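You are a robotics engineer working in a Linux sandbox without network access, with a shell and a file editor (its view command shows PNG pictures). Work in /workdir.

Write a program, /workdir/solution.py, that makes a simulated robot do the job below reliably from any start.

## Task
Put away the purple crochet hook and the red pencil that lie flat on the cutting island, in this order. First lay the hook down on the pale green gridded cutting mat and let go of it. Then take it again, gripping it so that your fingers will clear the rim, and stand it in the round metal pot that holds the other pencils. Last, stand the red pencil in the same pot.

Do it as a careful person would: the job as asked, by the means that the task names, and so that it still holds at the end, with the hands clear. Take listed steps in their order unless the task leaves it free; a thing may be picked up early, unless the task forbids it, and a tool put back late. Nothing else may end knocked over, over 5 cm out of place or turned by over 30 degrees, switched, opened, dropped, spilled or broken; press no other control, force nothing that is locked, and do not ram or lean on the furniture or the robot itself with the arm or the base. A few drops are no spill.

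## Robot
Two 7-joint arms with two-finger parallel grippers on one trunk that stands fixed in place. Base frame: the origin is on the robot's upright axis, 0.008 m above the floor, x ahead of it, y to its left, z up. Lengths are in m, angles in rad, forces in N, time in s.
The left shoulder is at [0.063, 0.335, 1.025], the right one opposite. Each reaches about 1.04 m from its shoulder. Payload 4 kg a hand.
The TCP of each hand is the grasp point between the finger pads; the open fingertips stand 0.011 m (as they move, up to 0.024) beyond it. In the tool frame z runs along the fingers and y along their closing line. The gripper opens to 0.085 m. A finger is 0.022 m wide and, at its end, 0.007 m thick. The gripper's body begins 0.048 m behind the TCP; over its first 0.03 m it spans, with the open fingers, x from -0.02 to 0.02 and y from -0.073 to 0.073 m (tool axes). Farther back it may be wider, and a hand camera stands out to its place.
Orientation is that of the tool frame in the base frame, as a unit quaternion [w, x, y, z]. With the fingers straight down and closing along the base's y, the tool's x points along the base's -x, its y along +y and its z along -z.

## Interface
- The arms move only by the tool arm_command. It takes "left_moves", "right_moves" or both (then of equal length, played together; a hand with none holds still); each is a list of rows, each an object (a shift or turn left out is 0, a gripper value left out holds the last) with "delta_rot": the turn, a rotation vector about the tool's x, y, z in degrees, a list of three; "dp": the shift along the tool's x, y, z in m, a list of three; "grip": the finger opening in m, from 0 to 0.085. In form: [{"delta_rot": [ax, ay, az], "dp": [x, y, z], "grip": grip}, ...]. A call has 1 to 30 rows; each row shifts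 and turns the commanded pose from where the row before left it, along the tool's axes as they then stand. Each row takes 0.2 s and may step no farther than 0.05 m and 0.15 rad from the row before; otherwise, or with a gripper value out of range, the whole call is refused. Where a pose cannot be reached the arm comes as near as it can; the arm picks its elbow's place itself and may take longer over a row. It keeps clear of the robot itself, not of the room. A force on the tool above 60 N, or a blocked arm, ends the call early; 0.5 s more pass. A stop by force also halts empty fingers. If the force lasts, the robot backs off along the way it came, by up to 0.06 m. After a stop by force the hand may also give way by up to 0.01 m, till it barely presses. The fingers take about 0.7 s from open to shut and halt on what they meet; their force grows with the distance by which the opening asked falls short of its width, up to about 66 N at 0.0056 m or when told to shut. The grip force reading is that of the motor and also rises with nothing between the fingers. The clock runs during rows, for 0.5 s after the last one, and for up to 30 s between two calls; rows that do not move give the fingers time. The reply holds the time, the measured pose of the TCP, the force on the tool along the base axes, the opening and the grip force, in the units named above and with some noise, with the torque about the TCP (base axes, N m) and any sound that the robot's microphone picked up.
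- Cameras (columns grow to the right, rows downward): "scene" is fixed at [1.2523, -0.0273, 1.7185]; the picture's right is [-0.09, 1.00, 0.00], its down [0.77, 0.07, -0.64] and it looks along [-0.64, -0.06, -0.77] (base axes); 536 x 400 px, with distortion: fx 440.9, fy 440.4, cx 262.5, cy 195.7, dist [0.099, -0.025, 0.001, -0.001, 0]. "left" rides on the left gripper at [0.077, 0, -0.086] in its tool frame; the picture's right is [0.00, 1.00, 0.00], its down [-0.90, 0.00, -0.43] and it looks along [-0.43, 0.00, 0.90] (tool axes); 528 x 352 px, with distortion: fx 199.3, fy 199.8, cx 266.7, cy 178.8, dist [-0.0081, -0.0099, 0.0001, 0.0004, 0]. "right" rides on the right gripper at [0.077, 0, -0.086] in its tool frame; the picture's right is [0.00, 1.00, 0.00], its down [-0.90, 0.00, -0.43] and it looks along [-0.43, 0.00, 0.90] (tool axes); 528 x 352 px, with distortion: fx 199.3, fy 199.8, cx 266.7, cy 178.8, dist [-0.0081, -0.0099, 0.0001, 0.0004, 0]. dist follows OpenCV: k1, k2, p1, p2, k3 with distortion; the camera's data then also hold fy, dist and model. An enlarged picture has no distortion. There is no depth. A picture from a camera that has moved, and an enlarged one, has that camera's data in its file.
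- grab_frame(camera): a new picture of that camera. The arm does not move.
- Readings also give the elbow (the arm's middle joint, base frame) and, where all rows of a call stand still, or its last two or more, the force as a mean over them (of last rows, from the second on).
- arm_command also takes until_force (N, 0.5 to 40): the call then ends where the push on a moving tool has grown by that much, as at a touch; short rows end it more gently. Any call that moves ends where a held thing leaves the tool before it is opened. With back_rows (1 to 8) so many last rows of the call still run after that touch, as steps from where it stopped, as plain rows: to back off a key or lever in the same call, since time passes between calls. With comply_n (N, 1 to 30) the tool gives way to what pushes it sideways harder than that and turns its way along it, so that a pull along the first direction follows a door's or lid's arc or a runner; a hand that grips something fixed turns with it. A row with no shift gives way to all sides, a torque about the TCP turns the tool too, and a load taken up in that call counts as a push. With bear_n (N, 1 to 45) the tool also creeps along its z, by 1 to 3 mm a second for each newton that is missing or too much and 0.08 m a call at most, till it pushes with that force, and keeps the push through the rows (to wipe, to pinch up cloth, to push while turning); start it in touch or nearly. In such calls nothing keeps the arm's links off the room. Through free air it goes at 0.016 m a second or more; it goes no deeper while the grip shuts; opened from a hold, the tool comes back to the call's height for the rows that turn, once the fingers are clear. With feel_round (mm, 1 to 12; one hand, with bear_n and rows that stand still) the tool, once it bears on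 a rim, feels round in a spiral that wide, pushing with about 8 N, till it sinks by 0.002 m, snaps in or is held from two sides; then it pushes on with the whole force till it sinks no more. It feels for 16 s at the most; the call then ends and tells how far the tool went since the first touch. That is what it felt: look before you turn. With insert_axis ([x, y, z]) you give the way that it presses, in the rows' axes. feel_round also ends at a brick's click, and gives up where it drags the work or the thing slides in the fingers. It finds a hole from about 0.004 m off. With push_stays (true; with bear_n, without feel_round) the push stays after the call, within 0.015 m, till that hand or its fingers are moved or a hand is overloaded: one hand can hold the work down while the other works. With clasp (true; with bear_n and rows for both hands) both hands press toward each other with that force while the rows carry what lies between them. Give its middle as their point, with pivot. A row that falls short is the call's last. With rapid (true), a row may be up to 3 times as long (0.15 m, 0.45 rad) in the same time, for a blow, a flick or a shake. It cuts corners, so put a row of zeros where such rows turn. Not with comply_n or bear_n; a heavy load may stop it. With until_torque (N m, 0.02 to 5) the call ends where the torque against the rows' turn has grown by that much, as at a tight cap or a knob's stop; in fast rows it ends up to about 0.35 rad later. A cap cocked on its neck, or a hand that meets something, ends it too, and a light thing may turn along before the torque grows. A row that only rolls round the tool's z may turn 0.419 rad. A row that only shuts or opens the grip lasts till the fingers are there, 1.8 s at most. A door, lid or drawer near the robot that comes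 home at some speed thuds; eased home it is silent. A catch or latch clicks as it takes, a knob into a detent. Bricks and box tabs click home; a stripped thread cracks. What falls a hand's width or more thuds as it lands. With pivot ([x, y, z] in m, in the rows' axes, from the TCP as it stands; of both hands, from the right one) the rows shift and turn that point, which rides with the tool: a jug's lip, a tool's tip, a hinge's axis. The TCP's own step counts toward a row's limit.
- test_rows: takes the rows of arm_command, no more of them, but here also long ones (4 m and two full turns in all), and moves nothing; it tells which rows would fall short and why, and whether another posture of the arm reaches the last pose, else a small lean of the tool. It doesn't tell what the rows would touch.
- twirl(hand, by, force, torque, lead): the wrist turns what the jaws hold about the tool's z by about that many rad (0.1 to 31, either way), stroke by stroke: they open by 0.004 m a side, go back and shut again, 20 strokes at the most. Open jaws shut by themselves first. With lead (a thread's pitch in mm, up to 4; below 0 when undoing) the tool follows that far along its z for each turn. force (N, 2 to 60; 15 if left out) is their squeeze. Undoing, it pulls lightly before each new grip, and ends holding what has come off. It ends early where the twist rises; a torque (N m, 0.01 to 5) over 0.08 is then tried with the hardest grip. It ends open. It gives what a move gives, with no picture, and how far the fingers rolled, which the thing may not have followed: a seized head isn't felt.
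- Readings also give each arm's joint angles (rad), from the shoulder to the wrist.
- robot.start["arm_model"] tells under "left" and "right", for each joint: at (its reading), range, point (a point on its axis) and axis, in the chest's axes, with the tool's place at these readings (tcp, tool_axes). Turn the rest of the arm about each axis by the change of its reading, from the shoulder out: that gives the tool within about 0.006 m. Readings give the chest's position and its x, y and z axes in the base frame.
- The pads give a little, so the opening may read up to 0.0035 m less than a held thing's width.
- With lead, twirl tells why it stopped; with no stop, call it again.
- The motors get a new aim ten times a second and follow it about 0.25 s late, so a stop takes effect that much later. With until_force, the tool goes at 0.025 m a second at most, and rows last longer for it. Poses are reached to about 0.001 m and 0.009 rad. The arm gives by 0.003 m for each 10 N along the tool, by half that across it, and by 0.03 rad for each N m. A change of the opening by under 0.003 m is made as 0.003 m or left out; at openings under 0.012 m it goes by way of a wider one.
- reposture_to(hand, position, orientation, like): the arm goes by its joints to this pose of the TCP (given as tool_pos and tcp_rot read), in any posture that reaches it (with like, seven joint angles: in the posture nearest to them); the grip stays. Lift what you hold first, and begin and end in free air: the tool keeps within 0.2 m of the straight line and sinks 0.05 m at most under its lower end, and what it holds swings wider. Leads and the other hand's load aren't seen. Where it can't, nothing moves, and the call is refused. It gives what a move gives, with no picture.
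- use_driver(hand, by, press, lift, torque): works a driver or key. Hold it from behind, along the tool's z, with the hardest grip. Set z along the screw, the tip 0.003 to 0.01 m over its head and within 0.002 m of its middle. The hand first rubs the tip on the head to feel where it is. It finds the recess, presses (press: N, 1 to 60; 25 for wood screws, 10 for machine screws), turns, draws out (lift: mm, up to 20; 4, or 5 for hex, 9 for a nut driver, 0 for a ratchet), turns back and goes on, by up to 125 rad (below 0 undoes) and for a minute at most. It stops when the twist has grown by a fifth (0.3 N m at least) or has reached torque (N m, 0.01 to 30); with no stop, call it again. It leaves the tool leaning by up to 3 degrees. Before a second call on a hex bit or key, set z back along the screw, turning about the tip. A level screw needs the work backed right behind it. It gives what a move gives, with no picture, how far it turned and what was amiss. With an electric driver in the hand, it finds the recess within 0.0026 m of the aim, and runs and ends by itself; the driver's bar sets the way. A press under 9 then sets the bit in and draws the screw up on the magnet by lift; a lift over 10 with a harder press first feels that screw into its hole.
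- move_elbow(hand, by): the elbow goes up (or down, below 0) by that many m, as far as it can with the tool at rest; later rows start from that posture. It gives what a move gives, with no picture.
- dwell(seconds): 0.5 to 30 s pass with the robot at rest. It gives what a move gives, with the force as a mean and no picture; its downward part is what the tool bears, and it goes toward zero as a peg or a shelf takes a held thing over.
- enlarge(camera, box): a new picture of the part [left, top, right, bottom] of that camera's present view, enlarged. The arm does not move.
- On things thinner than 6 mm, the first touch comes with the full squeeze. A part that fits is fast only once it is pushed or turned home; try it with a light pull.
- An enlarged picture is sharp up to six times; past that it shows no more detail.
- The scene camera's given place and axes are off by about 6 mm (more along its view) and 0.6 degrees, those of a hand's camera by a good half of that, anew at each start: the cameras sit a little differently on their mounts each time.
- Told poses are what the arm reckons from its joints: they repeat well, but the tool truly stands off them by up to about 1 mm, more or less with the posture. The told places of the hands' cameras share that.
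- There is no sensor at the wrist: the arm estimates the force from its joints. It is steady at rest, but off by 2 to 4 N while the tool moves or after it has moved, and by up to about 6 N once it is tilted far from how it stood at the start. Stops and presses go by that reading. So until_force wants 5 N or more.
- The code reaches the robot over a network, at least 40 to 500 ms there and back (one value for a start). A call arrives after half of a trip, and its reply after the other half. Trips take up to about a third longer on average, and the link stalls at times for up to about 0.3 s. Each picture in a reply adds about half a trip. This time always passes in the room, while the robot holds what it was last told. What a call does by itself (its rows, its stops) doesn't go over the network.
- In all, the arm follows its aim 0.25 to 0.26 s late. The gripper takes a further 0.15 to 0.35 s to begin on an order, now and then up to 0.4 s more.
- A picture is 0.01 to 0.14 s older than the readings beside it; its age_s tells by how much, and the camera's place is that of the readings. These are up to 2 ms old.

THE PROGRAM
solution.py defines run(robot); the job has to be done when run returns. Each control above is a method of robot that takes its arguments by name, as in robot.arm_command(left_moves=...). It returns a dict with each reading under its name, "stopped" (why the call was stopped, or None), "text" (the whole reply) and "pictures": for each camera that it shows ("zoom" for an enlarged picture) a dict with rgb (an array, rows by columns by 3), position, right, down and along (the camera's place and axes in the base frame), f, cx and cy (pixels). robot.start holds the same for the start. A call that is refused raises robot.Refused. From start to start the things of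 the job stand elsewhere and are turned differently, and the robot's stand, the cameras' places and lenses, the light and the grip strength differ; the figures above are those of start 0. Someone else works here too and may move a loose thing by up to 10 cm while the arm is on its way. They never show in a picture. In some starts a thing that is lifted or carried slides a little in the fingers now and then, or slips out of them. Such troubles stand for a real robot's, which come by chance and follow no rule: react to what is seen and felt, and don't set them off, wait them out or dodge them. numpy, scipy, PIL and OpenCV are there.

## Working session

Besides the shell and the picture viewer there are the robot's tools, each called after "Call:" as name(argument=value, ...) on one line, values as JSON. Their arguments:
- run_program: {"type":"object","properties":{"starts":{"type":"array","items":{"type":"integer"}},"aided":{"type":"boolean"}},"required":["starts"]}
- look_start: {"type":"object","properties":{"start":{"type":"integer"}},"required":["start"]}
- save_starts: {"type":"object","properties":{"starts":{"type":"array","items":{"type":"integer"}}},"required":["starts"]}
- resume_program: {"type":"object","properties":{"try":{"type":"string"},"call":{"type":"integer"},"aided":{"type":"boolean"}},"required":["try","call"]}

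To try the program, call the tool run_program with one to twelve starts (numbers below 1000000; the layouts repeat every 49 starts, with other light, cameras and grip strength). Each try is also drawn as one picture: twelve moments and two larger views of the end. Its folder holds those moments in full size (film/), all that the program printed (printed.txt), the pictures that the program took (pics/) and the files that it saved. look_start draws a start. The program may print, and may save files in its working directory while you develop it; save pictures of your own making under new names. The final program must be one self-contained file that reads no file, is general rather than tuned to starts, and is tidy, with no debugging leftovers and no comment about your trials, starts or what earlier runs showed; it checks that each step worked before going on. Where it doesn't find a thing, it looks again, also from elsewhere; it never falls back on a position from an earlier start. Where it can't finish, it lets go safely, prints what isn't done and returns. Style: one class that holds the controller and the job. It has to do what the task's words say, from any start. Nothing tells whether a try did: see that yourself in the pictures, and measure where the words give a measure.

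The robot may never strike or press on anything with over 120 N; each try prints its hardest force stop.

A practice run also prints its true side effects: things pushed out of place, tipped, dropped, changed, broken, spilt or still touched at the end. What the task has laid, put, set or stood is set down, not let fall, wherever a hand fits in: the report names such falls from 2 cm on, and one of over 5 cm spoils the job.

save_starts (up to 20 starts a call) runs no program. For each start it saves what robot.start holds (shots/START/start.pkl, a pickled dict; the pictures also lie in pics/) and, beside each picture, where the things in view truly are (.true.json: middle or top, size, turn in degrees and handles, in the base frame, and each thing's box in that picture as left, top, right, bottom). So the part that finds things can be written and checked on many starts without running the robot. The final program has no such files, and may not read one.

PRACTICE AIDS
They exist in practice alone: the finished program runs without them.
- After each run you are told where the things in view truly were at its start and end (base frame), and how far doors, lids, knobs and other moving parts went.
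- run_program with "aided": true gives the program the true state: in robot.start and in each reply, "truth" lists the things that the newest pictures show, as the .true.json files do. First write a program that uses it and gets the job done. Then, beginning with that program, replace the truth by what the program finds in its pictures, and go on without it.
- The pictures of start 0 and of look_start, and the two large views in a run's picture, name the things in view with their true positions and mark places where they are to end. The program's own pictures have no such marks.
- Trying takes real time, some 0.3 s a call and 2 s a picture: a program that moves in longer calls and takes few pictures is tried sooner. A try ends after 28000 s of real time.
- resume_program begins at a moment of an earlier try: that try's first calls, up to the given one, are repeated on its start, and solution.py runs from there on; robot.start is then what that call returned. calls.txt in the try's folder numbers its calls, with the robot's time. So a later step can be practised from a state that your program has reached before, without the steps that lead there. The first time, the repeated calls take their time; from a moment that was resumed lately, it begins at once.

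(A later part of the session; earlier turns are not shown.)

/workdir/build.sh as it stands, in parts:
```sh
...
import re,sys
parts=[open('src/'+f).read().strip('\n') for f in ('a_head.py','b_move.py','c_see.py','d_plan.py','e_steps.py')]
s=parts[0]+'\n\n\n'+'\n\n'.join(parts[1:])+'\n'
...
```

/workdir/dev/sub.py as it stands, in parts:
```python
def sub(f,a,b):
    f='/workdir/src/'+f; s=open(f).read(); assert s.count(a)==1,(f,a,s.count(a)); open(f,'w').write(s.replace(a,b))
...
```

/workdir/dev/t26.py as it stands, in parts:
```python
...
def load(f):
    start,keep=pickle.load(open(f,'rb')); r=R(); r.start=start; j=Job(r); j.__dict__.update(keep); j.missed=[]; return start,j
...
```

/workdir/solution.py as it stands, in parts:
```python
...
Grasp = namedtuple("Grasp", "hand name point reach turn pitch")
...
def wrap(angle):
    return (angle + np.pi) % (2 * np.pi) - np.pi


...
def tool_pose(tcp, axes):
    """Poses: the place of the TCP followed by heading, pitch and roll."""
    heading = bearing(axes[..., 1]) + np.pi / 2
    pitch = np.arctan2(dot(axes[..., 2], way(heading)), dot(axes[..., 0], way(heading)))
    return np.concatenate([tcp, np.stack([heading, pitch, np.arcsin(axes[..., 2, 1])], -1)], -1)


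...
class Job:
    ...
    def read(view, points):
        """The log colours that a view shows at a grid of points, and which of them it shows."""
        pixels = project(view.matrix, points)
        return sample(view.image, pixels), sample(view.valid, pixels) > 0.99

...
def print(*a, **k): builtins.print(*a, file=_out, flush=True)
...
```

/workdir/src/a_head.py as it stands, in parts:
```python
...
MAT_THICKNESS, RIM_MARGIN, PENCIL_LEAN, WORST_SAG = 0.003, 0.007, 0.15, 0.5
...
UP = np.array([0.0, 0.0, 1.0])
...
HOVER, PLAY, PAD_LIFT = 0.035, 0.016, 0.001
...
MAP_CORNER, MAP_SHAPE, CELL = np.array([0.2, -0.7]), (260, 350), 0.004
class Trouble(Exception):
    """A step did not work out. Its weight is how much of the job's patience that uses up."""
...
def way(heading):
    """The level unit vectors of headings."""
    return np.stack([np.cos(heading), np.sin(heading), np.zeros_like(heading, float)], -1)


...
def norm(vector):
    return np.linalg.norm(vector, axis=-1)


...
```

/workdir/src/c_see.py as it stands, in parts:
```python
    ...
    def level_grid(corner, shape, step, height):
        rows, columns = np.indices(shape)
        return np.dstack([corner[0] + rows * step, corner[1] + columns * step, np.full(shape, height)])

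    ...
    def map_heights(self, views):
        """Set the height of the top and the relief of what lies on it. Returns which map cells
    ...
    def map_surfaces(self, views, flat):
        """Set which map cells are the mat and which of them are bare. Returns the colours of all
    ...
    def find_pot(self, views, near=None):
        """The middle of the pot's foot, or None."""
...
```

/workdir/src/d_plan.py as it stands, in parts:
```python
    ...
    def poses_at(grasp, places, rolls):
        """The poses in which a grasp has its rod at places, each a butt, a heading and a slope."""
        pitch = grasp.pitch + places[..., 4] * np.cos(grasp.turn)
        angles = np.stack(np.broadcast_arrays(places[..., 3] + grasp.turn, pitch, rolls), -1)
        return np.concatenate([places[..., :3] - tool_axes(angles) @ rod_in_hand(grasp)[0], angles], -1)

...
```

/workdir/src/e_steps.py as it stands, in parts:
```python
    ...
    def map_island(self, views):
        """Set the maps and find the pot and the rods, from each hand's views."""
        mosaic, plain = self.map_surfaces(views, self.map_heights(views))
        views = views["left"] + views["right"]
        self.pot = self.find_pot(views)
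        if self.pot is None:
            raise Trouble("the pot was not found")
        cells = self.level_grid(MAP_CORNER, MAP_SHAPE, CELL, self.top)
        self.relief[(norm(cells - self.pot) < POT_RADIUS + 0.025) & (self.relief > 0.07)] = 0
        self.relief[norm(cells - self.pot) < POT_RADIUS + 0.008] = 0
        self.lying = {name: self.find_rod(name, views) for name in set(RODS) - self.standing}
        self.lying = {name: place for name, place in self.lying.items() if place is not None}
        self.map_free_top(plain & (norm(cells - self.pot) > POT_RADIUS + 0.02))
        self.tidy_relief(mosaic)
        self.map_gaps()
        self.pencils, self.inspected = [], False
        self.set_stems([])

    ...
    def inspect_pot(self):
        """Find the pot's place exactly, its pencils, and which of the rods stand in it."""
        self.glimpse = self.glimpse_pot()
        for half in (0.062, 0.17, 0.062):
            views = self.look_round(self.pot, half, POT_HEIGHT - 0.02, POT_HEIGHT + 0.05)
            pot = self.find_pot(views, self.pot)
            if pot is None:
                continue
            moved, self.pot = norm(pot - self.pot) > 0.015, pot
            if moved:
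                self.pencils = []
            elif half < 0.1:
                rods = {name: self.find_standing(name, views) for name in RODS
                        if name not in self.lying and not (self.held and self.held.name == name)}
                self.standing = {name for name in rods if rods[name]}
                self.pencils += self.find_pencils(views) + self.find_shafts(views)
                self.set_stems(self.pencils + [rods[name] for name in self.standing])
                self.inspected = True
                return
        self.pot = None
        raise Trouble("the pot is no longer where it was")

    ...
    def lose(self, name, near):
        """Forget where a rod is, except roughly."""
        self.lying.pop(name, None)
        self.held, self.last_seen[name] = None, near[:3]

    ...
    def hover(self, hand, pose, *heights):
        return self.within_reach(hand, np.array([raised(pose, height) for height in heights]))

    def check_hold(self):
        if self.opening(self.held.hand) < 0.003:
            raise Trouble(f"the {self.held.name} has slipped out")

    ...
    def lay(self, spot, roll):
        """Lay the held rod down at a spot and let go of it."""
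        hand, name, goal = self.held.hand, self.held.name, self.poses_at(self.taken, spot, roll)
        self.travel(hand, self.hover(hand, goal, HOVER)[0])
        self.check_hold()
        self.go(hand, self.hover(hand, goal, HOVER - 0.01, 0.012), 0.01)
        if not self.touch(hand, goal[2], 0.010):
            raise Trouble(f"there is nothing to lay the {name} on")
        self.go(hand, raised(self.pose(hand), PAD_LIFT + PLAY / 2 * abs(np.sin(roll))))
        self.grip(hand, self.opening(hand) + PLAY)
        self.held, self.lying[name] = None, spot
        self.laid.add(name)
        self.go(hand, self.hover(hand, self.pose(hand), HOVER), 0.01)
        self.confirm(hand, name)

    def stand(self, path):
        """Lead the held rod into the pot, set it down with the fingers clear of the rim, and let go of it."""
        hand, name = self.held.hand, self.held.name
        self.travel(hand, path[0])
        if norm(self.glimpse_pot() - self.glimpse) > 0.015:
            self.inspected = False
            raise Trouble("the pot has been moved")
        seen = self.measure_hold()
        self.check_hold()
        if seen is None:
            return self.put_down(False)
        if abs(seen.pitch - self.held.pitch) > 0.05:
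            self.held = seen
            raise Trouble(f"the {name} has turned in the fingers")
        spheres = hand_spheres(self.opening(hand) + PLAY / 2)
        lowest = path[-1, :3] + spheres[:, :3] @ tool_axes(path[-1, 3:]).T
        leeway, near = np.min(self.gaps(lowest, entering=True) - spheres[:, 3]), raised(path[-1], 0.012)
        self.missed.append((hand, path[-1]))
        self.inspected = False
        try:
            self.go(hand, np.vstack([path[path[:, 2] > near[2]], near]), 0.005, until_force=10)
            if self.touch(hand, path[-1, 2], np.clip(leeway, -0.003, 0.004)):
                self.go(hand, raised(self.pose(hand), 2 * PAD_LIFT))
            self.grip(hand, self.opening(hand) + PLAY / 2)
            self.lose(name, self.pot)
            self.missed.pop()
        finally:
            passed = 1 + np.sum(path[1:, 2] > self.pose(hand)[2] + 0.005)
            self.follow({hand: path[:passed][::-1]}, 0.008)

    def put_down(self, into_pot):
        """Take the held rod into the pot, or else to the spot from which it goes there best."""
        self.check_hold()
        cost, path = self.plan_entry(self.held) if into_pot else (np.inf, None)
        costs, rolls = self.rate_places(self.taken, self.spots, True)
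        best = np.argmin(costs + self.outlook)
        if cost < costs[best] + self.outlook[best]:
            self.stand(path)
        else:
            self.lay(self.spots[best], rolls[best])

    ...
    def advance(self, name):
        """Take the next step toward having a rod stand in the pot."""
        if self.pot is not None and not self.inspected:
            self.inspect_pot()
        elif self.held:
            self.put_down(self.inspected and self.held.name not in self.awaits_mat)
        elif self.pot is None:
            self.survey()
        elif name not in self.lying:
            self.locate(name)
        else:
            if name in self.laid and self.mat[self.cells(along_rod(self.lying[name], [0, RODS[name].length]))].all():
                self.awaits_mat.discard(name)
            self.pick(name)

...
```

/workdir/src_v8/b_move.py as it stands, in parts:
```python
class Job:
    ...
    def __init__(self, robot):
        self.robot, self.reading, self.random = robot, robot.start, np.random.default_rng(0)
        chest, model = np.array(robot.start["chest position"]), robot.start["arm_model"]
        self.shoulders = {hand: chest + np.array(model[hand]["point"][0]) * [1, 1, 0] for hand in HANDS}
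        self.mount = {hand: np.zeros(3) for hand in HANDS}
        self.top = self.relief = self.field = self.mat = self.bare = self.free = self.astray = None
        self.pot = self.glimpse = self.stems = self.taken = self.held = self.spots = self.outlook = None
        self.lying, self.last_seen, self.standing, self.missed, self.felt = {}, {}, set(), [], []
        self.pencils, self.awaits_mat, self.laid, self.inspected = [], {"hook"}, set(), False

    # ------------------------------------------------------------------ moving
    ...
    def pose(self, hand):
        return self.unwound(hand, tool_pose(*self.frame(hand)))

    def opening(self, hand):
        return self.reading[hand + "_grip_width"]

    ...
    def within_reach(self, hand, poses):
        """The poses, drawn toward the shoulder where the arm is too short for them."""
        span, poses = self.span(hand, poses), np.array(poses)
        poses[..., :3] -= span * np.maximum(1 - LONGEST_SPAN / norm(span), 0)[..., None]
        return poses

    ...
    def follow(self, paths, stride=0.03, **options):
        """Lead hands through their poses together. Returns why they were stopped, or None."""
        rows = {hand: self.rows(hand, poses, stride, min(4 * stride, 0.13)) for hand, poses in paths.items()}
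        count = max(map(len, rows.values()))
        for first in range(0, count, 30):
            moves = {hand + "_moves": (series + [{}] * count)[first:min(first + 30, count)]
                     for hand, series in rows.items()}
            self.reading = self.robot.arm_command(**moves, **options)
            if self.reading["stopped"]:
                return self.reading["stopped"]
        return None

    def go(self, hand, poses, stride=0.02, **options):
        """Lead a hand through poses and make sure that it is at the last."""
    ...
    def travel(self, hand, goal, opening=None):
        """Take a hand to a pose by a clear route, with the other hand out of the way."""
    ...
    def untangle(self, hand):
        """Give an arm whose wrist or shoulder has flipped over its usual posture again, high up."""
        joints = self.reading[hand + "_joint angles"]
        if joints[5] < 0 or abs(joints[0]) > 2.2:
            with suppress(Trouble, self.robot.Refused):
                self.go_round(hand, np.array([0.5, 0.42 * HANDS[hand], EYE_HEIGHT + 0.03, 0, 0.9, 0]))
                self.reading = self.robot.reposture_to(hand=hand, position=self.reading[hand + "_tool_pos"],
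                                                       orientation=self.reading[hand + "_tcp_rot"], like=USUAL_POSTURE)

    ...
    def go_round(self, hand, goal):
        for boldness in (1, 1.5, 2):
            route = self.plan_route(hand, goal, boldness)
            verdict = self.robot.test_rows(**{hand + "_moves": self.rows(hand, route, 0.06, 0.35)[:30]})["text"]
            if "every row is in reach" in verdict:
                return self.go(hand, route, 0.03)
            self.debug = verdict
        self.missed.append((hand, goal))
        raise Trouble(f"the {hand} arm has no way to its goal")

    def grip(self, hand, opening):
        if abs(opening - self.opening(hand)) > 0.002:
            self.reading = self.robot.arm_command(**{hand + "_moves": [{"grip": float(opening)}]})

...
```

```bash
cd /workdir && cp -r src src_v9 && cat dev/sub.py && cat > /tmp/e1.py <<'EOF'
import sys; sys.path.insert(0,'/workdir/dev')
from sub import *
sub('b_move.py','''        self.pencils, self.awaits_mat, self.laid, self.inspected = [], {"hook"}, set(), False
''','''        self.pencils, self.awaits_mat, self.laid = [], {"hook"}, set()
        self.mapped = self.inspected = False
''')
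sub('b_move.py','''        """Lead hands through their poses together. Returns why they were stopped, or None."""''',
'''        """Lead hands through their poses together, as far as they reach. Returns what stopped them, or None."""''')
sub('b_move.py','''            if self.reading["stopped"]:
                return self.reading["stopped"]
        return None
''','''            if self.reading["stopped"] or "out of reach" in self.reading["text"]:
                break
        return self.reading["stopped"]

    def can_follow(self, hand, poses, stride):
        """Whether an arm can go through poses from the posture that it is in."""
        rows = self.rows(hand, poses, stride, 6 * stride)[:30]
        return "every row is in reach" in self.robot.test_rows(**{hand + "_moves": rows})["text"]
''')
sub('b_move.py','''            verdict = self.robot.test_rows(**{hand + "_moves": self.rows(hand, route, 0.06, 0.35)[:30]})["text"]
            if "every row is in reach" in verdict:
                return self.go(hand, route, 0.03)
            self.debug = verdict
''','''            if self.can_follow(hand, route, 0.06):
                return self.go(hand, route, 0.03)
''')
sub('b_move.py','''        """Give an arm whose wrist or shoulder has flipped over its usual posture again, high up."""''',
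'''        """Give an arm with a flipped wrist or a wound-up shoulder its usual posture again, high up."""''')
sub('b_move.py','abs(joints[0]) > 2.2:','abs(joints[0]) > 1.25 + max(joints[1], 0):')
sub('e_steps.py','''        mosaic, plain = self.map_surfaces(views, self.map_heights(views))
        views = views["left"] + views["right"]
        self.pot = self.find_pot(views)
        if self.pot is None:
            raise Trouble("the pot was not found")
        cells = self.level_grid(MAP_CORNER, MAP_SHAPE, CELL, self.top)
''','''        self.mapped = self.inspected = False
        mosaic, plain = self.map_surfaces(views, self.map_heights(views))
        views = views["left"] + views["right"]
        pot = self.find_pot(views)
        if pot is None:
            raise Trouble("the pot was not found")
        self.pot, cells = pot, self.level_grid(MAP_CORNER, MAP_SHAPE, CELL, self.top)
''')
sub('e_steps.py','self.pencils, self.inspected = [], False','self.pencils, self.mapped = [], True')
sub('e_steps.py','''        self.pot = None
        raise Trouble("the pot is no''','''        self.mapped = self.inspected = False
        raise Trouble("the pot is no''')
sub('e_steps.py','if self.pot is not None and not self.inspected:','if self.mapped and not self.inspected:')
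sub('e_steps.py','        elif self.pot is None:','        elif not self.mapped:')
sub('e_steps.py','''        """Lay the held rod down at a spot and let go of it."""
        hand, name, goal = self.held.hand, self.held.name, self.poses_at(self.taken, spot, roll)
        self.travel(hand, self.hover(hand, goal, HOVER)[0])
        self.check_hold()
        self.go(hand, self.hover(hand, goal, HOVER - 0.01, 0.012), 0.01)
''','''        """Lay the held rod down at a spot and let go of it. One that has sagged is swung down about its butt."""
        hand, name, goal = self.held.hand, self.held.name, self.poses_at(self.taken, spot, roll)
        sags, heights = np.linspace([max(self.held.pitch - self.taken.pitch, 0), HOVER], [0, 0.012], 4).T[..., None]
        shifts = self.held.reach * ((1 - np.cos(sags)) * way(goal[3]) + np.sin(sags) * UP) + heights * UP
        descent = self.within_reach(hand, goal + np.c_[shifts, 0 * shifts])
        self.travel(hand, descent[0])
        self.check_hold()
        self.go(hand, descent[1:], 0.01)
''')
sub('e_steps.py','''        self.travel(hand, path[0])
        if norm(self.glimpse''','''        self.travel(hand, path[0])
        if not self.can_follow(hand, path, 0.012):
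            self.missed.append((hand, path[-1]))
            raise Trouble(f"the {hand} arm can't follow the way into the pot")
        if norm(self.glimpse''')
sub('e_steps.py','''        if seen is None:
            return self.put_down(False)''','''        if seen is None:
            self.held = self.taken._replace(pitch=self.taken.pitch + WORST_SAG)
            return self.put_down(False)''')
sub('e_steps.py','''        finally:
            passed = 1 + np.sum(path[1:, 2] > self.pose(hand)[2] + 0.005)
            self.follow({hand: path[:passed][::-1]}, 0.008)
''','''        finally:
            self.withdraw(hand, path)

    def withdraw(self, hand, path):
        """Take a hand back along its path into the pot. A rod that can't be drawn out is left in there."""
        for _ in range(3):
            passed = 1 + np.sum(path[1:, 2] > self.pose(hand)[2] + 0.005)
            self.follow({hand: path[:passed][::-1]}, 0.008)
            if self.pose(hand)[2] > path[0, 2] - 0.02:
                return
        if self.held:
            self.grip(hand, self.opening(hand) + PLAY / 2)
            self.lose(self.held.name, self.pot)
''')
EOF
python3 /tmp/e1.py && ./build.sh && cat dev/skid.py && python3 dev/skid.py runs/036*
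```

```text
def sub(f,a,b):
    f='/workdir/src/'+f; s=open(f).read(); assert s.count(a)==1,(f,a,s.count(a)); open(f,'w').write(s.replace(a,b))
def between(f,a,b,new):
    f='/workdir/src/'+f; s=open(f).read(); assert s.count(a)==1,(f,a,s.count(a)); i=s.index(a); k=s.index(b,i+1); open(f,'w').write(s[:i]+new+s[k:])
1466 solution.py
import pickle,numpy as np,glob,sys,os
for d in sys.argv[1:]:
    if not os.path.exists(d+'/log.pkl'): continue
    start,log,keep=pickle.load(open(d+'/log.pkl','rb'))
    pot=None
    for i,(n,k,r,tag) in enumerate(log):
        for t in r.get('truth',[]):
            if t['name']=='pencil pot' and 'centre' in t: pot=np.array(t['centre'])
        if tag=='/stand/touch' and i+1<len(log) and log[i+1][3]!=tag:
            h=min(('left','right'),key=lambda h:r[h+'_tool_pos'][2]); name='pencil' if r[h+'_grip_width']>.007 else 'crochet hook'
            o=[];last=None;tcp=np.array(r[h+'_tool_pos'])
            white=[np.array(t['centre']) for l in log[:40] for t in l[2].get('truth',[]) if t['name']=='pencil' and abs(t['size'][2]-.16)<.001 and t['tilt']<20][-1]
            for m in range(i,min(i+18,len(log))):
                c=[t for t in log[m][2].get('truth',[]) if t['name']==name and (name!='pencil' or abs(t['size'][2]-.16)<.001 and np.linalg.norm(t['centre']-white)>.006)]
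                if c and 'clock' in log[m][2]:
                    t=c[0]; e=(t['centre']-pot)*1000; span=t['foot_top_z'][1]-t['foot_top_z'][0]
                    s='%s(%.0f,%.0f)r%.0f f%.0f t%d s%.0f'%('H' if log[m][2][h+'_grip_width']<.012 else '',e[0],e[1],np.hypot(*e[:2]),1000*(t['foot_top_z'][0]-pot[2]+.056),t['tilt'],1000*span)
                    if s!=last: o.append(s)
                    last=s
            print(d[5:],name[0],' > '.join(o))
036_start122 c H(-11,-16)r19 f0 t104 s145 > (-14,-24)r28 f0 t110 s141
036_start122 p H(-13,25)r28 f3 t17 s155 > (-14,28)r31 f0 t16 s156
036_start125 c H(-12,-11)r16 f0 t82 s147 > H(-12,-11)r16 f2 t82 s147 > (-21,-20)r29 f0 t73 s143 > (-7,0)r7 f0 t53 s123
036_start125 p H(28,-6)r29 f4 t18 s156 > (32,-9)r33 f0 t16 s157
036_start155 c H(-10,-11)r15 f0 t80 s146 > H(-9,-10)r13 f0 t79 s146 > (-22,-18)r28 f0 t71 s142
036_start155 p H(17,-4)r17 f0 t10 s159 > (30,0)r30 f0 t19 s154
036_start158 c H(-15,-11)r19 f0 t77 s145 > H(-14,-12)r18 f2 t77 s145 > (-4,-6)r7 f0 t55 s126
036_start158 p H(24,-12)r27 f3 t19 s155 > (28,-14)r31 f0 t19 s155 > (28,-13)r31 f0 t19 s155
036_start159 c H(-15,-4)r16 f0 t101 s146 > (-27,-9)r28 f0 t110 s141
036_start159 p H(26,-11)r28 f3 t16 s157 > (30,-12)r32 f-1 t16 s157 > (31,-12)r33 f-1 t17 s157
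036_start161 c H(13,-11)r17 f-0 t84 s147 > H(12,-12)r17 f1 t84 s147 > (15,-29)r33 f-0 t73 s143
036_start161 p H(13,-5)r14 f-1 t12 s159 > (23,-14)r27 f-1 t22 s152
036_start169 c H(18,3)r18 f0 t79 s146 > (18,4)r18 f0 t79 s146
036_start172 c H(-11,-9)r14 f0 t79 s146 > H(-11,-9)r14 f1 t79 s146 > (-25,-12)r28 f0 t69 s141
036_start172 p H(18,-8)r20 f1 t10 s159 > (30,-9)r31 f0 t18 s155
036_start174 c H(-9,-10)r13 f0 t80 s146 > H(-9,-10)r13 f2 t80 s146 > (-23,-18)r29 f0 t72 s143
036_start174 p H(28,-9)r29 f2 t17 s157 > (31,-9)r32 f0 t16 s157 > (32,-7)r33 f0 t16 s157
036_start207 c H(21,-5)r22 f0 t77 s145 > H(20,-5)r21 f3 t77 s144 > (29,-10)r31 f0 t72 s142
036_start267 c H(-9,-19)r21 f0 t101 s146 > H(-9,-20)r22 f2 t101 s146 > H(-9,-18)r20 f2 t101 s146 > (-12,-28)r30 f0 t108 s143
```

```bash
cd /workdir && cat > dev/skid2.py <<'EOF'
import pickle,numpy as np,sys
sys.path.insert(0,'/workdir')
import solution as S
np.set_printoptions(precision=3,suppress=True,linewidth=220)
for d in sys.argv[1:]:
    start,log,keep=pickle.load(open(d+'/log.pkl','rb'))
    for i,(n,k,r,tag) in enumerate(log):
        for t in r.get('truth',[]):
            if t['name']=='pencil pot' and 'centre' in t: pot=np.array(t['centre']); yaw=t['yaw']
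        if tag=='/stand/touch' and log[i+1][3]!=tag:
            h=min(('left','right'),key=lambda h:r[h+'_tool_pos'][2])
            print(d,'pot yaw',yaw)
            for m in range(i,i+14):
                n,k,r,tag=log[m]
                c=[t for t in r.get('truth',[]) if t['name']=='crochet hook']
                if not c or 'clock' not in r: continue
                t=c[0]
                R=S.Rotation.from_quat(np.roll(r[h+'_tcp_rot'],-1)).as_matrix()
                print(m+1,n,tag,r['clock'],(t['centre']-pot)*1000,t['tilt'],t['yaw'],'hand',S.tool_pose(np.array(r[h+'_tool_pos'])-pot+[0,0,.06],R),r[h+'_grip_width'])
            print([((np.array(t['centre'])-pot)*1000).round().tolist()[:2] for t in log[i][2]['truth'] if t['name']=='pencil'])
            break
EOF
python3 dev/skid2.py runs/036_start125 runs/036_start158
```

```text
runs/036_start125 pot yaw -86.0
73 arm_command /stand/touch 148.7 [-12. -11.  17.] 82 140.0 hand [-0.005 -0.009  0.155  0.883 -0.348 -0.056] 0.006
74 arm_command /stand 149.5 [-12. -11.  20.] 82 140.0 hand [-0.005 -0.009  0.158  0.88  -0.347 -0.055] 0.006
75 arm_command /stand 150.5 [-21. -20.  16.] 73 148.0 hand [-0.005 -0.009  0.158  0.88  -0.347 -0.055] 0.014
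76 arm_command /stand 157.1 [-7.  0.  6.] 53 167.0 hand [-0.047  0.039  0.357  0.866 -0.496  0.403] 0.014
79 arm_command /inspect_pot/travel 163.3 [-7.  0.  6.] 53 167.0 hand [-0.092  0.069  0.301 -0.638  0.596 -0.002] 0.014
80 arm_command /inspect_pot 164.9 [-7.  0.  6.] 53 167.0 hand [-0.093  0.069  0.301 -0.638  0.596 -0.002] 0.0852
82 arm_command /inspect_pot 166.2 [-7.  0.  6.] 53 167.0 hand [-0.016  0.087  0.302 -0.634  0.598  0.005] 0.0852
84 arm_command /inspect_pot 167.6 [-7.  0.  6.] 53 167.0 hand [-0.013  0.01   0.301 -0.637  0.6   -0.001] 0.0852
86 arm_command /inspect_pot 168.9 [-7.  0.  6.] 53 167.0 hand [-0.088 -0.007  0.302 -0.636  0.604 -0.002] 0.0852
[[63.0, -51.0], [-8.0, -36.0], [14.0, -33.0], [-38.0, 6.0], [16.0, 36.0], [38.0, 12.0], [-20.0, 32.0]]
runs/036_start158 pot yaw -93.0
73 arm_command /stand/touch 135.5 [-15. -11.  17.] 77 140.0 hand [-0.012 -0.011  0.153  0.881 -0.47  -0.041] 0.006
74 arm_command /stand 136.3 [-14. -12.  18.] 77 140.0 hand [-0.012 -0.011  0.154  0.881 -0.47  -0.041] 0.006
75 arm_command /stand 137.5 [-4. -6.  7.] 55 153.0 hand [-0.012 -0.011  0.155  0.879 -0.47  -0.041] 0.014
76 arm_command /stand 143.4 [-4. -6.  7.] 55 153.0 hand [-0.039  0.053  0.353  0.88  -0.718  0.398] 0.014
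79 arm_command /inspect_pot/travel 148.6 [-4. -6.  7.] 55 153.0 hand [-0.165  0.482  0.333 -0.002  0.204  0.004] 0.014
80 arm_command /inspect_pot/travel 149.3 [-4. -6.  7.] 55 153.0 hand [-0.165  0.481  0.335 -0.002  0.196 -0.002] 0.014
82 arm_command /inspect_pot/travel 153.1 [-4. -6.  7.] 55 153.0 hand [-0.164  0.481  0.335 -0.002  0.196 -0.002] 0.014
84 arm_command /inspect_pot 155.2 [-4. -6.  7.] 55 153.0 hand [-0.164  0.481  0.335 -0.002  0.196 -0.002] 0.014
85 arm_command /inspect_pot 155.9 [-4. -6.  7.] 55 153.0 hand [-0.164  0.481  0.335 -0.002  0.196 -0.002] 0.014
[[57.0, -59.0], [-12.0, -36.0], [-38.0, 10.0], [9.0, -36.0], [20.0, 33.0], [38.0, 6.0], [-17.0, 34.0]]
```

```bash
cd /workdir && cat > dev/skid3.py <<'EOF'
import pickle,numpy as np,sys,os
sys.path.insert(0,'/workdir')
import solution as S
np.set_printoptions(precision=3,suppress=True,linewidth=220)
rows=[]
for d in sys.argv[1:]:
    if not os.path.exists(d+'/log.pkl'): continue
    try: start,log,keep=pickle.load(open(d+'/log.pkl','rb'))
    except Exception: continue
    g=None
    for i,e in enumerate(log):
        if len(e)<4: break
        n,k,r,tag=e
        if 'job' in r: g=S.Grasp(*r['job'][0][:6])
        for t in r.get('truth',[]):
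            if t['name']=='pencil pot' and 'centre' in t: pot=np.array(t['centre']); yaw=t['yaw']
        if tag=='/stand/touch' and i+8<len(log) and log[i+1][3]!=tag and g and g.name=='hook':
            h=g.hand; held=None; fin=None
            for m in range(i,min(i+16,len(log))):
                r=log[m][2]; c=[t for t in r.get('truth',[]) if t['name']=='crochet hook']
                if not c or 'clock' not in r: continue
                if r[h+'_grip_width']<0.009 and fin is None: held=(r,c[0])
                else: fin=c[0]
            if not held or not fin: continue
            r,t=held; R=S.Rotation.from_quat(np.roll(r[h+'_tcp_rot'],-1)).as_matrix()
            p=np.array(r[h+'_tool_pos'])+R@g.point; c=np.array(t['centre']); u=(p-c)/np.linalg.norm(p-c)
            foot=c-0.073*u-pot; az=np.arctan2(u[1],u[0])
            rows.append((1000*foot@S.way(az),d[5:],1000*foot@S.way(az+np.pi/2),np.degrees(np.arccos(u[2])),1000*(t['foot_top_z'][0]-pot[2]+.056),np.degrees(S.wrap(az-np.radians(yaw))),np.degrees(S.wrap(az-S.tool_pose(p,R)[3])),1000*(fin['foot_top_z'][1]-fin['foot_top_z'][0])))
for r in sorted(rows): print('foot %3.0f %-14s side %3.0f lean %3.0f drop %2.0f potaz %4.0f rel %4.0f span %3.0f'%r, '<<<' if r[-1]<136 else '')
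EOF
python3 dev/skid3.py runs/02[6-9]* runs/03[1-6]* 2>&1 | tail -90
```

```text
foot  -2 036_start159   side -10 lean  11 drop  0 potaz  -29 rel   27 span 141 
foot  -1 036_start174   side  -3 lean  11 drop  2 potaz  -31 rel -167 span 143 
foot  -1 033_start125   side   4 lean  20 drop  4 potaz   60 rel   33 span 123 <<<
foot  -1 036_start172   side  -3 lean  12 drop  1 potaz  -41 rel -170 span 141 
foot  -0 036_start155   side  -4 lean  10 drop  0 potaz  -30 rel -165 span 142 
foot   1 036_start158   side  -4 lean  13 drop  2 potaz  -34 rel -177 span 126 <<<
foot   2 036_start267   side -10 lean  13 drop  2 potaz  -40 rel   12 span 143 
foot   2 036_start122   side   3 lean  13 drop  0 potaz   50 rel  -12 span 141 
foot   3 036_start169   side   1 lean  12 drop  0 potaz   40 rel -143 span 146 
foot   3 033_start124   side  -1 lean  13 drop  2 potaz  -63 rel  -20 span 143 
foot   3 036_start207   side   4 lean  13 drop  3 potaz   69 rel  176 span 142 
foot   4 033_start169   side  -2 lean  13 drop  1 potaz  -50 rel   12 span 142 
foot   4 036_start125   side  -7 lean   8 drop  2 potaz  -24 rel -161 span 123 <<<
foot   5 036_start161   side  -9 lean   8 drop  1 potaz  -23 rel -144 span 143 
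foot   5 029_start66    side   2 lean   9 drop  2 potaz   52 rel  167 span 142 
foot   5 031_start109   side   5 lean  11 drop  2 potaz  -44 rel  173 span 145 
foot   5 029_start76    side   6 lean  10 drop  2 potaz   46 rel  160 span 143 
foot   6 032_start110   side   3 lean   8 drop  2 potaz  128 rel  174 span 142 
foot   6 032_start117   side   1 lean   9 drop  1 potaz   70 rel  178 span 143 
foot   6 032_start116   side  -1 lean  10 drop  3 potaz  -55 rel    1 span 143 
foot   6 033_start121   side  -1 lean  12 drop  2 potaz  -49 rel   13 span 143 
foot   7 032_start111   side  -6 lean   9 drop  2 potaz  -47 rel    1 span 143 
foot   7 033_start109   side  -3 lean  11 drop  1 potaz  -40 rel   17 span 143 
foot   7 031_start98    side  -1 lean   9 drop  2 potaz  -60 rel    4 span 143 
foot   7 031_start105   side  -1 lean   9 drop  3 potaz  -54 rel -170 span 144 
foot   7 032_start113   side  -5 lean  11 drop  0 potaz  -47 rel   -2 span 144 
foot   8 033_start123   side  -4 lean  11 drop  1 potaz  -45 rel    6 span 143 
foot   8 033_start127   side  -4 lean  12 drop  1 potaz   65 rel   16 span 143 
foot   8 029_start70    side  -2 lean   9 drop  2 potaz  -41 rel -176 span 143 
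foot   8 029_start72    side   4 lean   8 drop  2 potaz  121 rel  174 span 143 
foot   8 033_start119   side  -2 lean  11 drop  0 potaz  -52 rel   -6 span 144 
foot   9 032_start108   side  -1 lean  11 drop  2 potaz  -49 rel    5 span 143 
foot   9 033_start122   side  -1 lean  16 drop  2 potaz   73 rel   50 span 123 <<<
foot   9 032_start118   side  -3 lean   9 drop  2 potaz  -45 rel   15 span 144 
foot   9 032_start98    side  -3 lean   8 drop  2 potaz  -45 rel    8 span 143 
foot   9 033_start126   side  -1 lean  12 drop  0 potaz  -52 rel    1 span 143 
foot   9 029_start78    side  -2 lean  10 drop  0 potaz  -78 rel -117 span 144 
foot   9 033_start115   side  -1 lean  10 drop  0 potaz  -53 rel   -8 span 142 
foot   9 029_start67    side  -4 lean   8 drop  2 potaz  -58 rel    8 span 143 
foot  10 029_start69    side  -3 lean   9 drop -0 potaz  -57 rel    5 span 144 
foot  10 031_start108   side   3 lean  10 drop  2 potaz -109 rel -156 span 143 
foot  10 029_start73    side  -2 lean   9 drop  2 potaz  -52 rel    6 span 143 
foot  10 029_start75    side  -1 lean   8 drop  2 potaz  -50 rel    3 span 143 
foot  10 032_start114   side   1 lean   8 drop  3 potaz  -48 rel   20 span 144 
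foot  11 029_start74    side   2 lean   8 drop  2 potaz  -47 rel  175 span 137 
foot  11 032_start112   side   5 lean   8 drop -0 potaz  -65 rel  174 span 143 
foot  11 029_start77    side  -0 lean   8 drop  1 potaz  -58 rel    5 span 143 
foot  12 032_start115   side  -1 lean  10 drop  2 potaz  -52 rel   -7 span 144 
foot  12 032_start109   side   7 lean   5 drop  2 potaz  -59 rel  167 span 146 
foot  12 033_start158   side   3 lean   7 drop  1 potaz  -51 rel  176 span 123 <<<
foot  13 026_start54    side   3 lean   9 drop  2 potaz   47 rel  162 span 122 <<<
foot  14 026_start65    side   6 lean   8 drop  3 potaz   53 rel  161 span 145 
foot  15 026_start62    side  -6 lean   7 drop  2 potaz   68 rel    7 span 146 
foot  16 026_start120   side   1 lean  12 drop  3 potaz  -37 rel  145 span 146 
foot  16 026_start60    side   2 lean   8 drop  2 potaz  -51 rel  176 span 146 
foot  16 026_start61    side   1 lean   8 drop  2 potaz  -48 rel  178 span 146 
foot  16 026_start64    side  -7 lean   8 drop  0 potaz   73 rel    8 span 145 
foot  16 026_start57    side   3 lean  11 drop  2 potaz  -48 rel  177 span 145 
foot  16 026_start68    side   2 lean   7 drop  2 potaz   57 rel  165 span 144 
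foot  18 026_start63    side   2 lean   7 drop -0 potaz  -55 rel -176 span 144 
foot  18 029_start61    side   7 lean   5 drop  2 potaz  -50 rel  166 span 146 
foot  18 026_start71    side   1 lean  11 drop  2 potaz  -37 rel  146 span 147 
foot  19 026_start53    side   2 lean   9 drop  2 potaz  -78 rel -125 span 145 
```

```bash
cd /workdir && cat > dev/exp_rel.py <<'EOF'
import numpy as np
from scipy.spatial.transform import Rotation
LEAN, LIFT, OPEN = %s, %s, %s
def run(robot):
    r = robot.start
    h = min(('left','right'), key=lambda h: r[h+'_tool_pos'][2]); pot=[None]
    def show(r, tag):
        for t in r.get('truth', []):
            if t['name']=='pencil pot' and 'centre' in t: pot[0]=np.array(t['centre'])
        for t in r.get('truth', []):
            if t['name']=='crochet hook': print(tag, r.get('clock'), ((t['centre']-pot[0])*1000).round(), t['tilt'], t['yaw'], round(1000*(t['foot_top_z'][0]-pot[0][2]+.056)))
    show(r,'start')
    R = Rotation.from_quat(np.roll(r[h+'_tcp_rot'], -1)).as_matrix()
    c = [np.array(t['centre']) for t in r['truth'] if t['name']=='crochet hook'][0]
    out = (c-pot[0])*[1,1,0]; out/=np.linalg.norm(out)
    if LEAN:
        foot = pot[0]+[0,0,-0.052]
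        w = R.T@np.cross([0,0,1],out)*LEAN/5
        r = robot.arm_command(**{h+'_moves':[{'delta_rot':w.tolist()}]*5}, pivot=(R.T@(foot-r[h+'_tool_pos'])).tolist()); show(r,'lean')
    if LIFT:
        r = robot.arm_command(**{h+'_moves':[{'dp':(R.T@[0,0,LIFT]).tolist()}]}); show(r,'lift')
    r = robot.arm_command(**{h+'_moves':[{'grip':OPEN,'dp':[0,0,1e-5]}]}); show(r,'open')
    for i in range(4):
        r = robot.grab_frame(camera=h); show(r,'g')
    for s in (0.5,2,6,20):
        robot.dwell(seconds=s); r = robot.grab_frame(camera=h); show(r,'d%%s'%%s)
EOF
python3 -c "
open('/workdir/solution.py','w').write(open('/workdir/dev/exp_rel.py').read()%(0,0,0.014))"
```

```text
(no output)
```

Call:
resume_program(try="036_start158", call=73, aided=true)

```text
start 158: the program ran to its end; ended at 169 s after 13 calls; force stops 0; side effects: none; picture: runs/037_start158/film.png
truly, at the start (base frame, m): crochet hook middle [0.72, -0.149, 0.932], turned 4.0 degrees; cutting mat top [0.927, 0.029, 0.929], turned -88.0 degrees; pencil middle [0.544, -0.12, 0.93], turned -92.0 degrees; pencil middle [0.47, -0.027, 1.01], turned -93.0 degrees; pencil middle [0.507, -0.028, 1.022], turned -93.0 degrees; pencil middle [0.449, -0.051, 1.014], turned -93.0 degrees; pencil middle [0.525, -0.055, 1.018], turned -93.0 degrees; pencil pot middle [0.486, -0.061, 0.986], turned -93.0 degrees; pencil middle [0.475, -0.096, 1.016], turned -93.0 degrees; pencil middle [0.496, -0.097, 1.013], turned -94.0 degrees; pattern portfolio middle [0.587, 0.236, 0.962], turned -78.0 degrees; pattern portfolio middle [0.587, 0.245, 0.97], turned -90.0 degrees; pattern portfolio middle [0.584, 0.237, 0.951], turned -89.0 degrees; pattern portfolio middle [0.589, 0.227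, 0.932], turned -86.0 degrees; pattern portfolio middle [0.596, 0.242, 0.941], turned -78.0 degrees; thread catcher middle [0.361, -0.177, 0.797], turned -93.0 degrees
truly, at the end (base frame, m): crochet hook middle [0.48, -0.066, 0.993], turned 147.0 degrees; cutting mat top [0.927, 0.029, 0.929], turned -88.0 degrees; pencil middle [0.544, -0.12, 0.93], turned -92.0 degrees; pencil middle [0.475, -0.097, 1.016], turned -93.0 degrees; pencil middle [0.449, -0.051, 1.014], turned -93.0 degrees; pencil middle [0.497, -0.097, 1.013], turned -94.0 degrees; pencil middle [0.525, -0.055, 1.018], turned -93.0 degrees; pencil middle [0.51, -0.025, 1.022], turned -81.0 degrees; pencil middle [0.47, -0.027, 1.01], turned -93.0 degrees; pencil pot middle [0.487, -0.061, 0.986], turned -93.0 degrees; pin box middle [0.599, -0.227, 0.956], turned 87.0 degrees; thread catcher middle [0.361, -0.177, 0.797], turned -93.0 degrees; pattern portfolio middle [0.587, 0.236, 0.962], turned -78.0 degrees; pattern portfolio middle [0.589, 0.227, 0.932], turned -86.0 degrees; pattern portfolio middle [0.584, 0.237, 0.951], turned -89.0 degrees; pattern portfolio middle [0.587, 0.245, 0.97], turned -90.0 degrees
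truly, parts that move: near island drawer slides from 0 (shut) to 312 (open) mm: 0 at the start, 0 to 0 on the way, 0 at the end
start 135.5 [-15. -11.  17.] 77 140.0 0
open 136.7 [-7. -5.  7.] 55 147.0 0
g None [-7. -5.  7.] 55 147.0 0
g None [-7. -5.  7.] 55 147.0 0
g None [-7. -5.  7.] 55 147.0 0
g None [-7. -5.  7.] 55 147.0 0
d0.5 None [-7. -5.  7.] 55 147.0 0
d2 None [-7. -5.  7.] 55 147.0 0
d6 None [-7. -5.  7.] 55 147.0 0
d20 None [-7. -5.  7.] 55 147.0 0
```

Call:
resume_program(try="036_start125", call=73, aided=true)

```text
start 125: the program ran to its end; ended at 182 s after 13 calls; force stops 0; side effects: none; picture: runs/038_start125/film.png
truly, at the start (base frame, m): crochet hook middle [0.542, -0.029, 0.93], turned 84.0 degrees; cutting mat top [0.866, 0.154, 0.927], turned -86.0 degrees; pencil middle [0.495, 0.003, 0.928], turned -85.0 degrees; pencil middle [0.424, 0.018, 1.014], turned -86.0 degrees; pencil middle [0.446, 0.021, 1.011], turned -87.0 degrees; pencil middle [0.469, 0.066, 1.016], turned -86.0 degrees; pencil middle [0.393, 0.061, 1.012], turned -86.0 degrees; pin box middle [0.562, -0.097, 0.937], turned 94.0 degrees; pencil pot middle [0.432, 0.055, 0.984], turned -86.0 degrees; pencil middle [0.448, 0.09, 1.02], turned -86.0 degrees; pencil middle [0.412, 0.086, 1.008], turned -86.0 degrees; thread catcher middle [0.32, -0.075, 0.795], turned -86.0 degrees; pattern portfolio middle [0.497, 0.37, 0.968], turned -84.0 degrees; pattern portfolio middle [0.497, 0.361, 0.96], turned -72.0 degrees; thread tangle middle [0.742, -0.09, 0.932], turned -24.0 degrees; pattern portfolio middle [0.495, 0.362, 0.949], turned -82.0 degrees
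truly, at the end (base frame, m): crochet hook middle [0.417, 0.04, 0.995], turned 174.0 degrees; cutting mat top [0.866, 0.154, 0.927], turned -86.0 degrees; pencil pot top [0.432, 0.054, 0.928], turned -86.0 degrees; pencil middle [0.495, 0.003, 0.928], turned -85.0 degrees; pencil middle [0.424, 0.018, 1.014], turned -87.0 degrees; pencil middle [0.446, 0.021, 1.011], turned -87.0 degrees; pencil middle [0.394, 0.06, 1.012], turned -86.0 degrees; pencil middle [0.448, 0.09, 1.02], turned -86.0 degrees; pencil middle [0.47, 0.066, 1.016], turned -86.0 degrees; pencil middle [0.413, 0.088, 1.008], turned -74.0 degrees; pencil pot middle [0.432, 0.054, 0.984], turned -86.0 degrees; pin box middle [0.562, -0.097, 0.937], turned 94.0 degrees; thread catcher middle [0.32, -0.075, 0.795], turned -86.0 degrees; pattern portfolio middle [0.497, 0.361, 0.96], turned -72.0 degrees; pattern portfolio middle [0.5, 0.352, 0.93], turned -79.0 degrees; pattern portfolio middle [0.495, 0.362, 0.949], turned -82.0 degrees
truly, parts that move: near island drawer slides from 0 (shut) to 312 (open) mm: 0 at the start, 0 to 0 on the way, 0 at the end
start 148.7 [-12. -11.  17.] 82 140.0 0
open 149.7 [-15. -11.  17.] 81 147.0 0
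g None [-15. -11.  17.] 81 148.0 0
g None [-15. -11.  17.] 81 150.0 0
g None [-15. -11.  17.] 81 152.0 0
g None [-16. -11.  17.] 81 153.0 0
d0.5 None [-15. -14.  11.] 62 174.0 0
d2 None [-15. -14.  11.] 62 174.0 0
d6 None [-15. -14.  11.] 62 174.0 0
d20 None [-15. -14.  11.] 62 174.0 0
```

```bash
cd /workdir && python3 -c "
open('/workdir/solution.py','w').write(open('/workdir/dev/exp_rel.py').read()%(8,0,0.014))"
```

```text
(no output)
```

Call:
resume_program(try="036_start158", call=73, aided=true)

```text
start 158: the program ran to its end; ended at 170 s after 14 calls; force stops 0; side effects: hook is still touched; picture: runs/039_start158/film.png
truly, at the start (base frame, m): crochet hook middle [0.72, -0.149, 0.932], turned 4.0 degrees; cutting mat top [0.927, 0.029, 0.929], turned -88.0 degrees; pencil middle [0.544, -0.12, 0.93], turned -92.0 degrees; pencil middle [0.47, -0.027, 1.01], turned -93.0 degrees; pencil middle [0.507, -0.028, 1.022], turned -93.0 degrees; pencil middle [0.449, -0.051, 1.014], turned -93.0 degrees; pencil middle [0.525, -0.055, 1.018], turned -93.0 degrees; pencil pot middle [0.486, -0.061, 0.986], turned -93.0 degrees; pencil middle [0.475, -0.096, 1.016], turned -93.0 degrees; pencil middle [0.496, -0.097, 1.013], turned -94.0 degrees; pattern portfolio middle [0.587, 0.236, 0.962], turned -78.0 degrees; pattern portfolio middle [0.587, 0.245, 0.97], turned -90.0 degrees; pattern portfolio middle [0.584, 0.237, 0.951], turned -89.0 degrees; pattern portfolio middle [0.589, 0.227, 0.932], turned -86.0 degrees; pattern portfolio middle [0.596, 0.242, 0.941], turned -78.0 degrees; thread catcher middle [0.361, -0.177, 0.797], turned -93.0 degrees
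truly, at the end (base frame, m): crochet hook middle [0.472, -0.074, 0.997], turned 144.0 degrees; cutting mat top [0.927, 0.029, 0.929], turned -88.0 degrees; pencil middle [0.544, -0.121, 0.93], turned -91.0 degrees; pencil middle [0.475, -0.098, 1.016], turned -94.0 degrees; pencil middle [0.449, -0.05, 1.014], turned -94.0 degrees; pencil middle [0.496, -0.098, 1.013], turned -94.0 degrees; pencil middle [0.467, -0.03, 1.01], turned -94.0 degrees; pencil middle [0.505, -0.029, 1.022], turned -93.0 degrees; pencil middle [0.524, -0.059, 1.018], turned -93.0 degrees; pencil pot middle [0.486, -0.063, 0.986], turned -93.0 degrees; thread catcher middle [0.361, -0.177, 0.797], turned -93.0 degrees; pin box middle [0.599, -0.227, 0.956], turned 87.0 degrees; pattern portfolio middle [0.587, 0.236, 0.962], turned -78.0 degrees; pattern portfolio middle [0.589, 0.227, 0.932], turned -86.0 degrees; pattern portfolio middle [0.584, 0.237, 0.951], turned -89.0 degrees; pattern portfolio middle [0.587, 0.245, 0.97], turned -90.0 degrees
start 135.5 [-15. -11.  17.] 77 140.0 0
lean 137.1 [-20. -15.  14.] 68 141.0 0
open 138.2 [-15. -12.  11.] 62 144.0 0
g None [-15. -12.  11.] 62 144.0 0
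g None [-15. -11.  11.] 62 144.0 0
g None [-15. -11.  11.] 62 144.0 0
g None [-15. -11.  11.] 62 144.0 0
d0.5 None [-15. -11.  11.] 62 144.0 0
d2 None [-15. -11.  11.] 62 144.0 0
d6 None [-14. -11.  11.] 62 144.0 0
d20 None [-14. -11.  11.] 62 144.0 0
```

Call:
resume_program(try="036_start125", call=73, aided=true)

```text
start 125: the program ran to its end; ended at 183 s after 14 calls; force stops 0; side effects: none; picture: runs/040_start125/film.png
truly, at the start (base frame, m): crochet hook middle [0.542, -0.029, 0.93], turned 84.0 degrees; cutting mat top [0.866, 0.154, 0.927], turned -86.0 degrees; pencil middle [0.495, 0.003, 0.928], turned -85.0 degrees; pencil middle [0.424, 0.018, 1.014], turned -86.0 degrees; pencil middle [0.446, 0.021, 1.011], turned -87.0 degrees; pencil middle [0.469, 0.066, 1.016], turned -86.0 degrees; pencil middle [0.393, 0.061, 1.012], turned -86.0 degrees; pin box middle [0.562, -0.097, 0.937], turned 94.0 degrees; pencil pot middle [0.432, 0.055, 0.984], turned -86.0 degrees; pencil middle [0.448, 0.09, 1.02], turned -86.0 degrees; pencil middle [0.412, 0.086, 1.008], turned -86.0 degrees; thread catcher middle [0.32, -0.075, 0.795], turned -86.0 degrees; pattern portfolio middle [0.497, 0.37, 0.968], turned -84.0 degrees; pattern portfolio middle [0.497, 0.361, 0.96], turned -72.0 degrees; thread tangle middle [0.742, -0.09, 0.932], turned -24.0 degrees; pattern portfolio middle [0.495, 0.362, 0.949], turned -82.0 degrees
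truly, at the end (base frame, m): crochet hook middle [0.411, 0.037, 0.999], turned 143.0 degrees; cutting mat top [0.866, 0.154, 0.927], turned -86.0 degrees; pencil pot top [0.433, 0.055, 0.928], turned -86.0 degrees; pencil middle [0.495, 0.003, 0.928], turned -85.0 degrees; pencil middle [0.426, 0.019, 1.014], turned -86.0 degrees; pencil middle [0.395, 0.061, 1.012], turned -86.0 degrees; pencil middle [0.447, 0.021, 1.011], turned -87.0 degrees; pencil middle [0.413, 0.087, 1.008], turned -86.0 degrees; pencil middle [0.449, 0.091, 1.02], turned -86.0 degrees; pencil middle [0.471, 0.066, 1.016], turned -86.0 degrees; pencil pot middle [0.433, 0.055, 0.984], turned -86.0 degrees; thread catcher middle [0.32, -0.075, 0.795], turned -86.0 degrees; pin box middle [0.562, -0.097, 0.937], turned 94.0 degrees; pattern portfolio middle [0.497, 0.361, 0.96], turned -72.0 degrees; pattern portfolio middle [0.5, 0.352, 0.93], turned -79.0 degrees; pattern portfolio middle [0.495, 0.362, 0.949], turned -82.0 degrees
start 148.7 [-12. -11.  17.] 82 140.0 0
lean 150.3 [-18. -18.  16.] 74 141.0 0
open 151.3 [-22. -18.  15.] 72 143.0 0
g None [-22. -18.  15.] 72 143.0 0
g None [-22. -18.  15.] 72 143.0 0
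g None [-22. -18.  15.] 72 143.0 0
g None [-22. -18.  15.] 72 143.0 0
d0.5 None [-22. -18.  15.] 72 143.0 0
d2 None [-22. -18.  15.] 72 143.0 0
d6 None [-22. -18.  15.] 72 143.0 0
d20 None [-22. -18.  15.] 72 143.0 0
```

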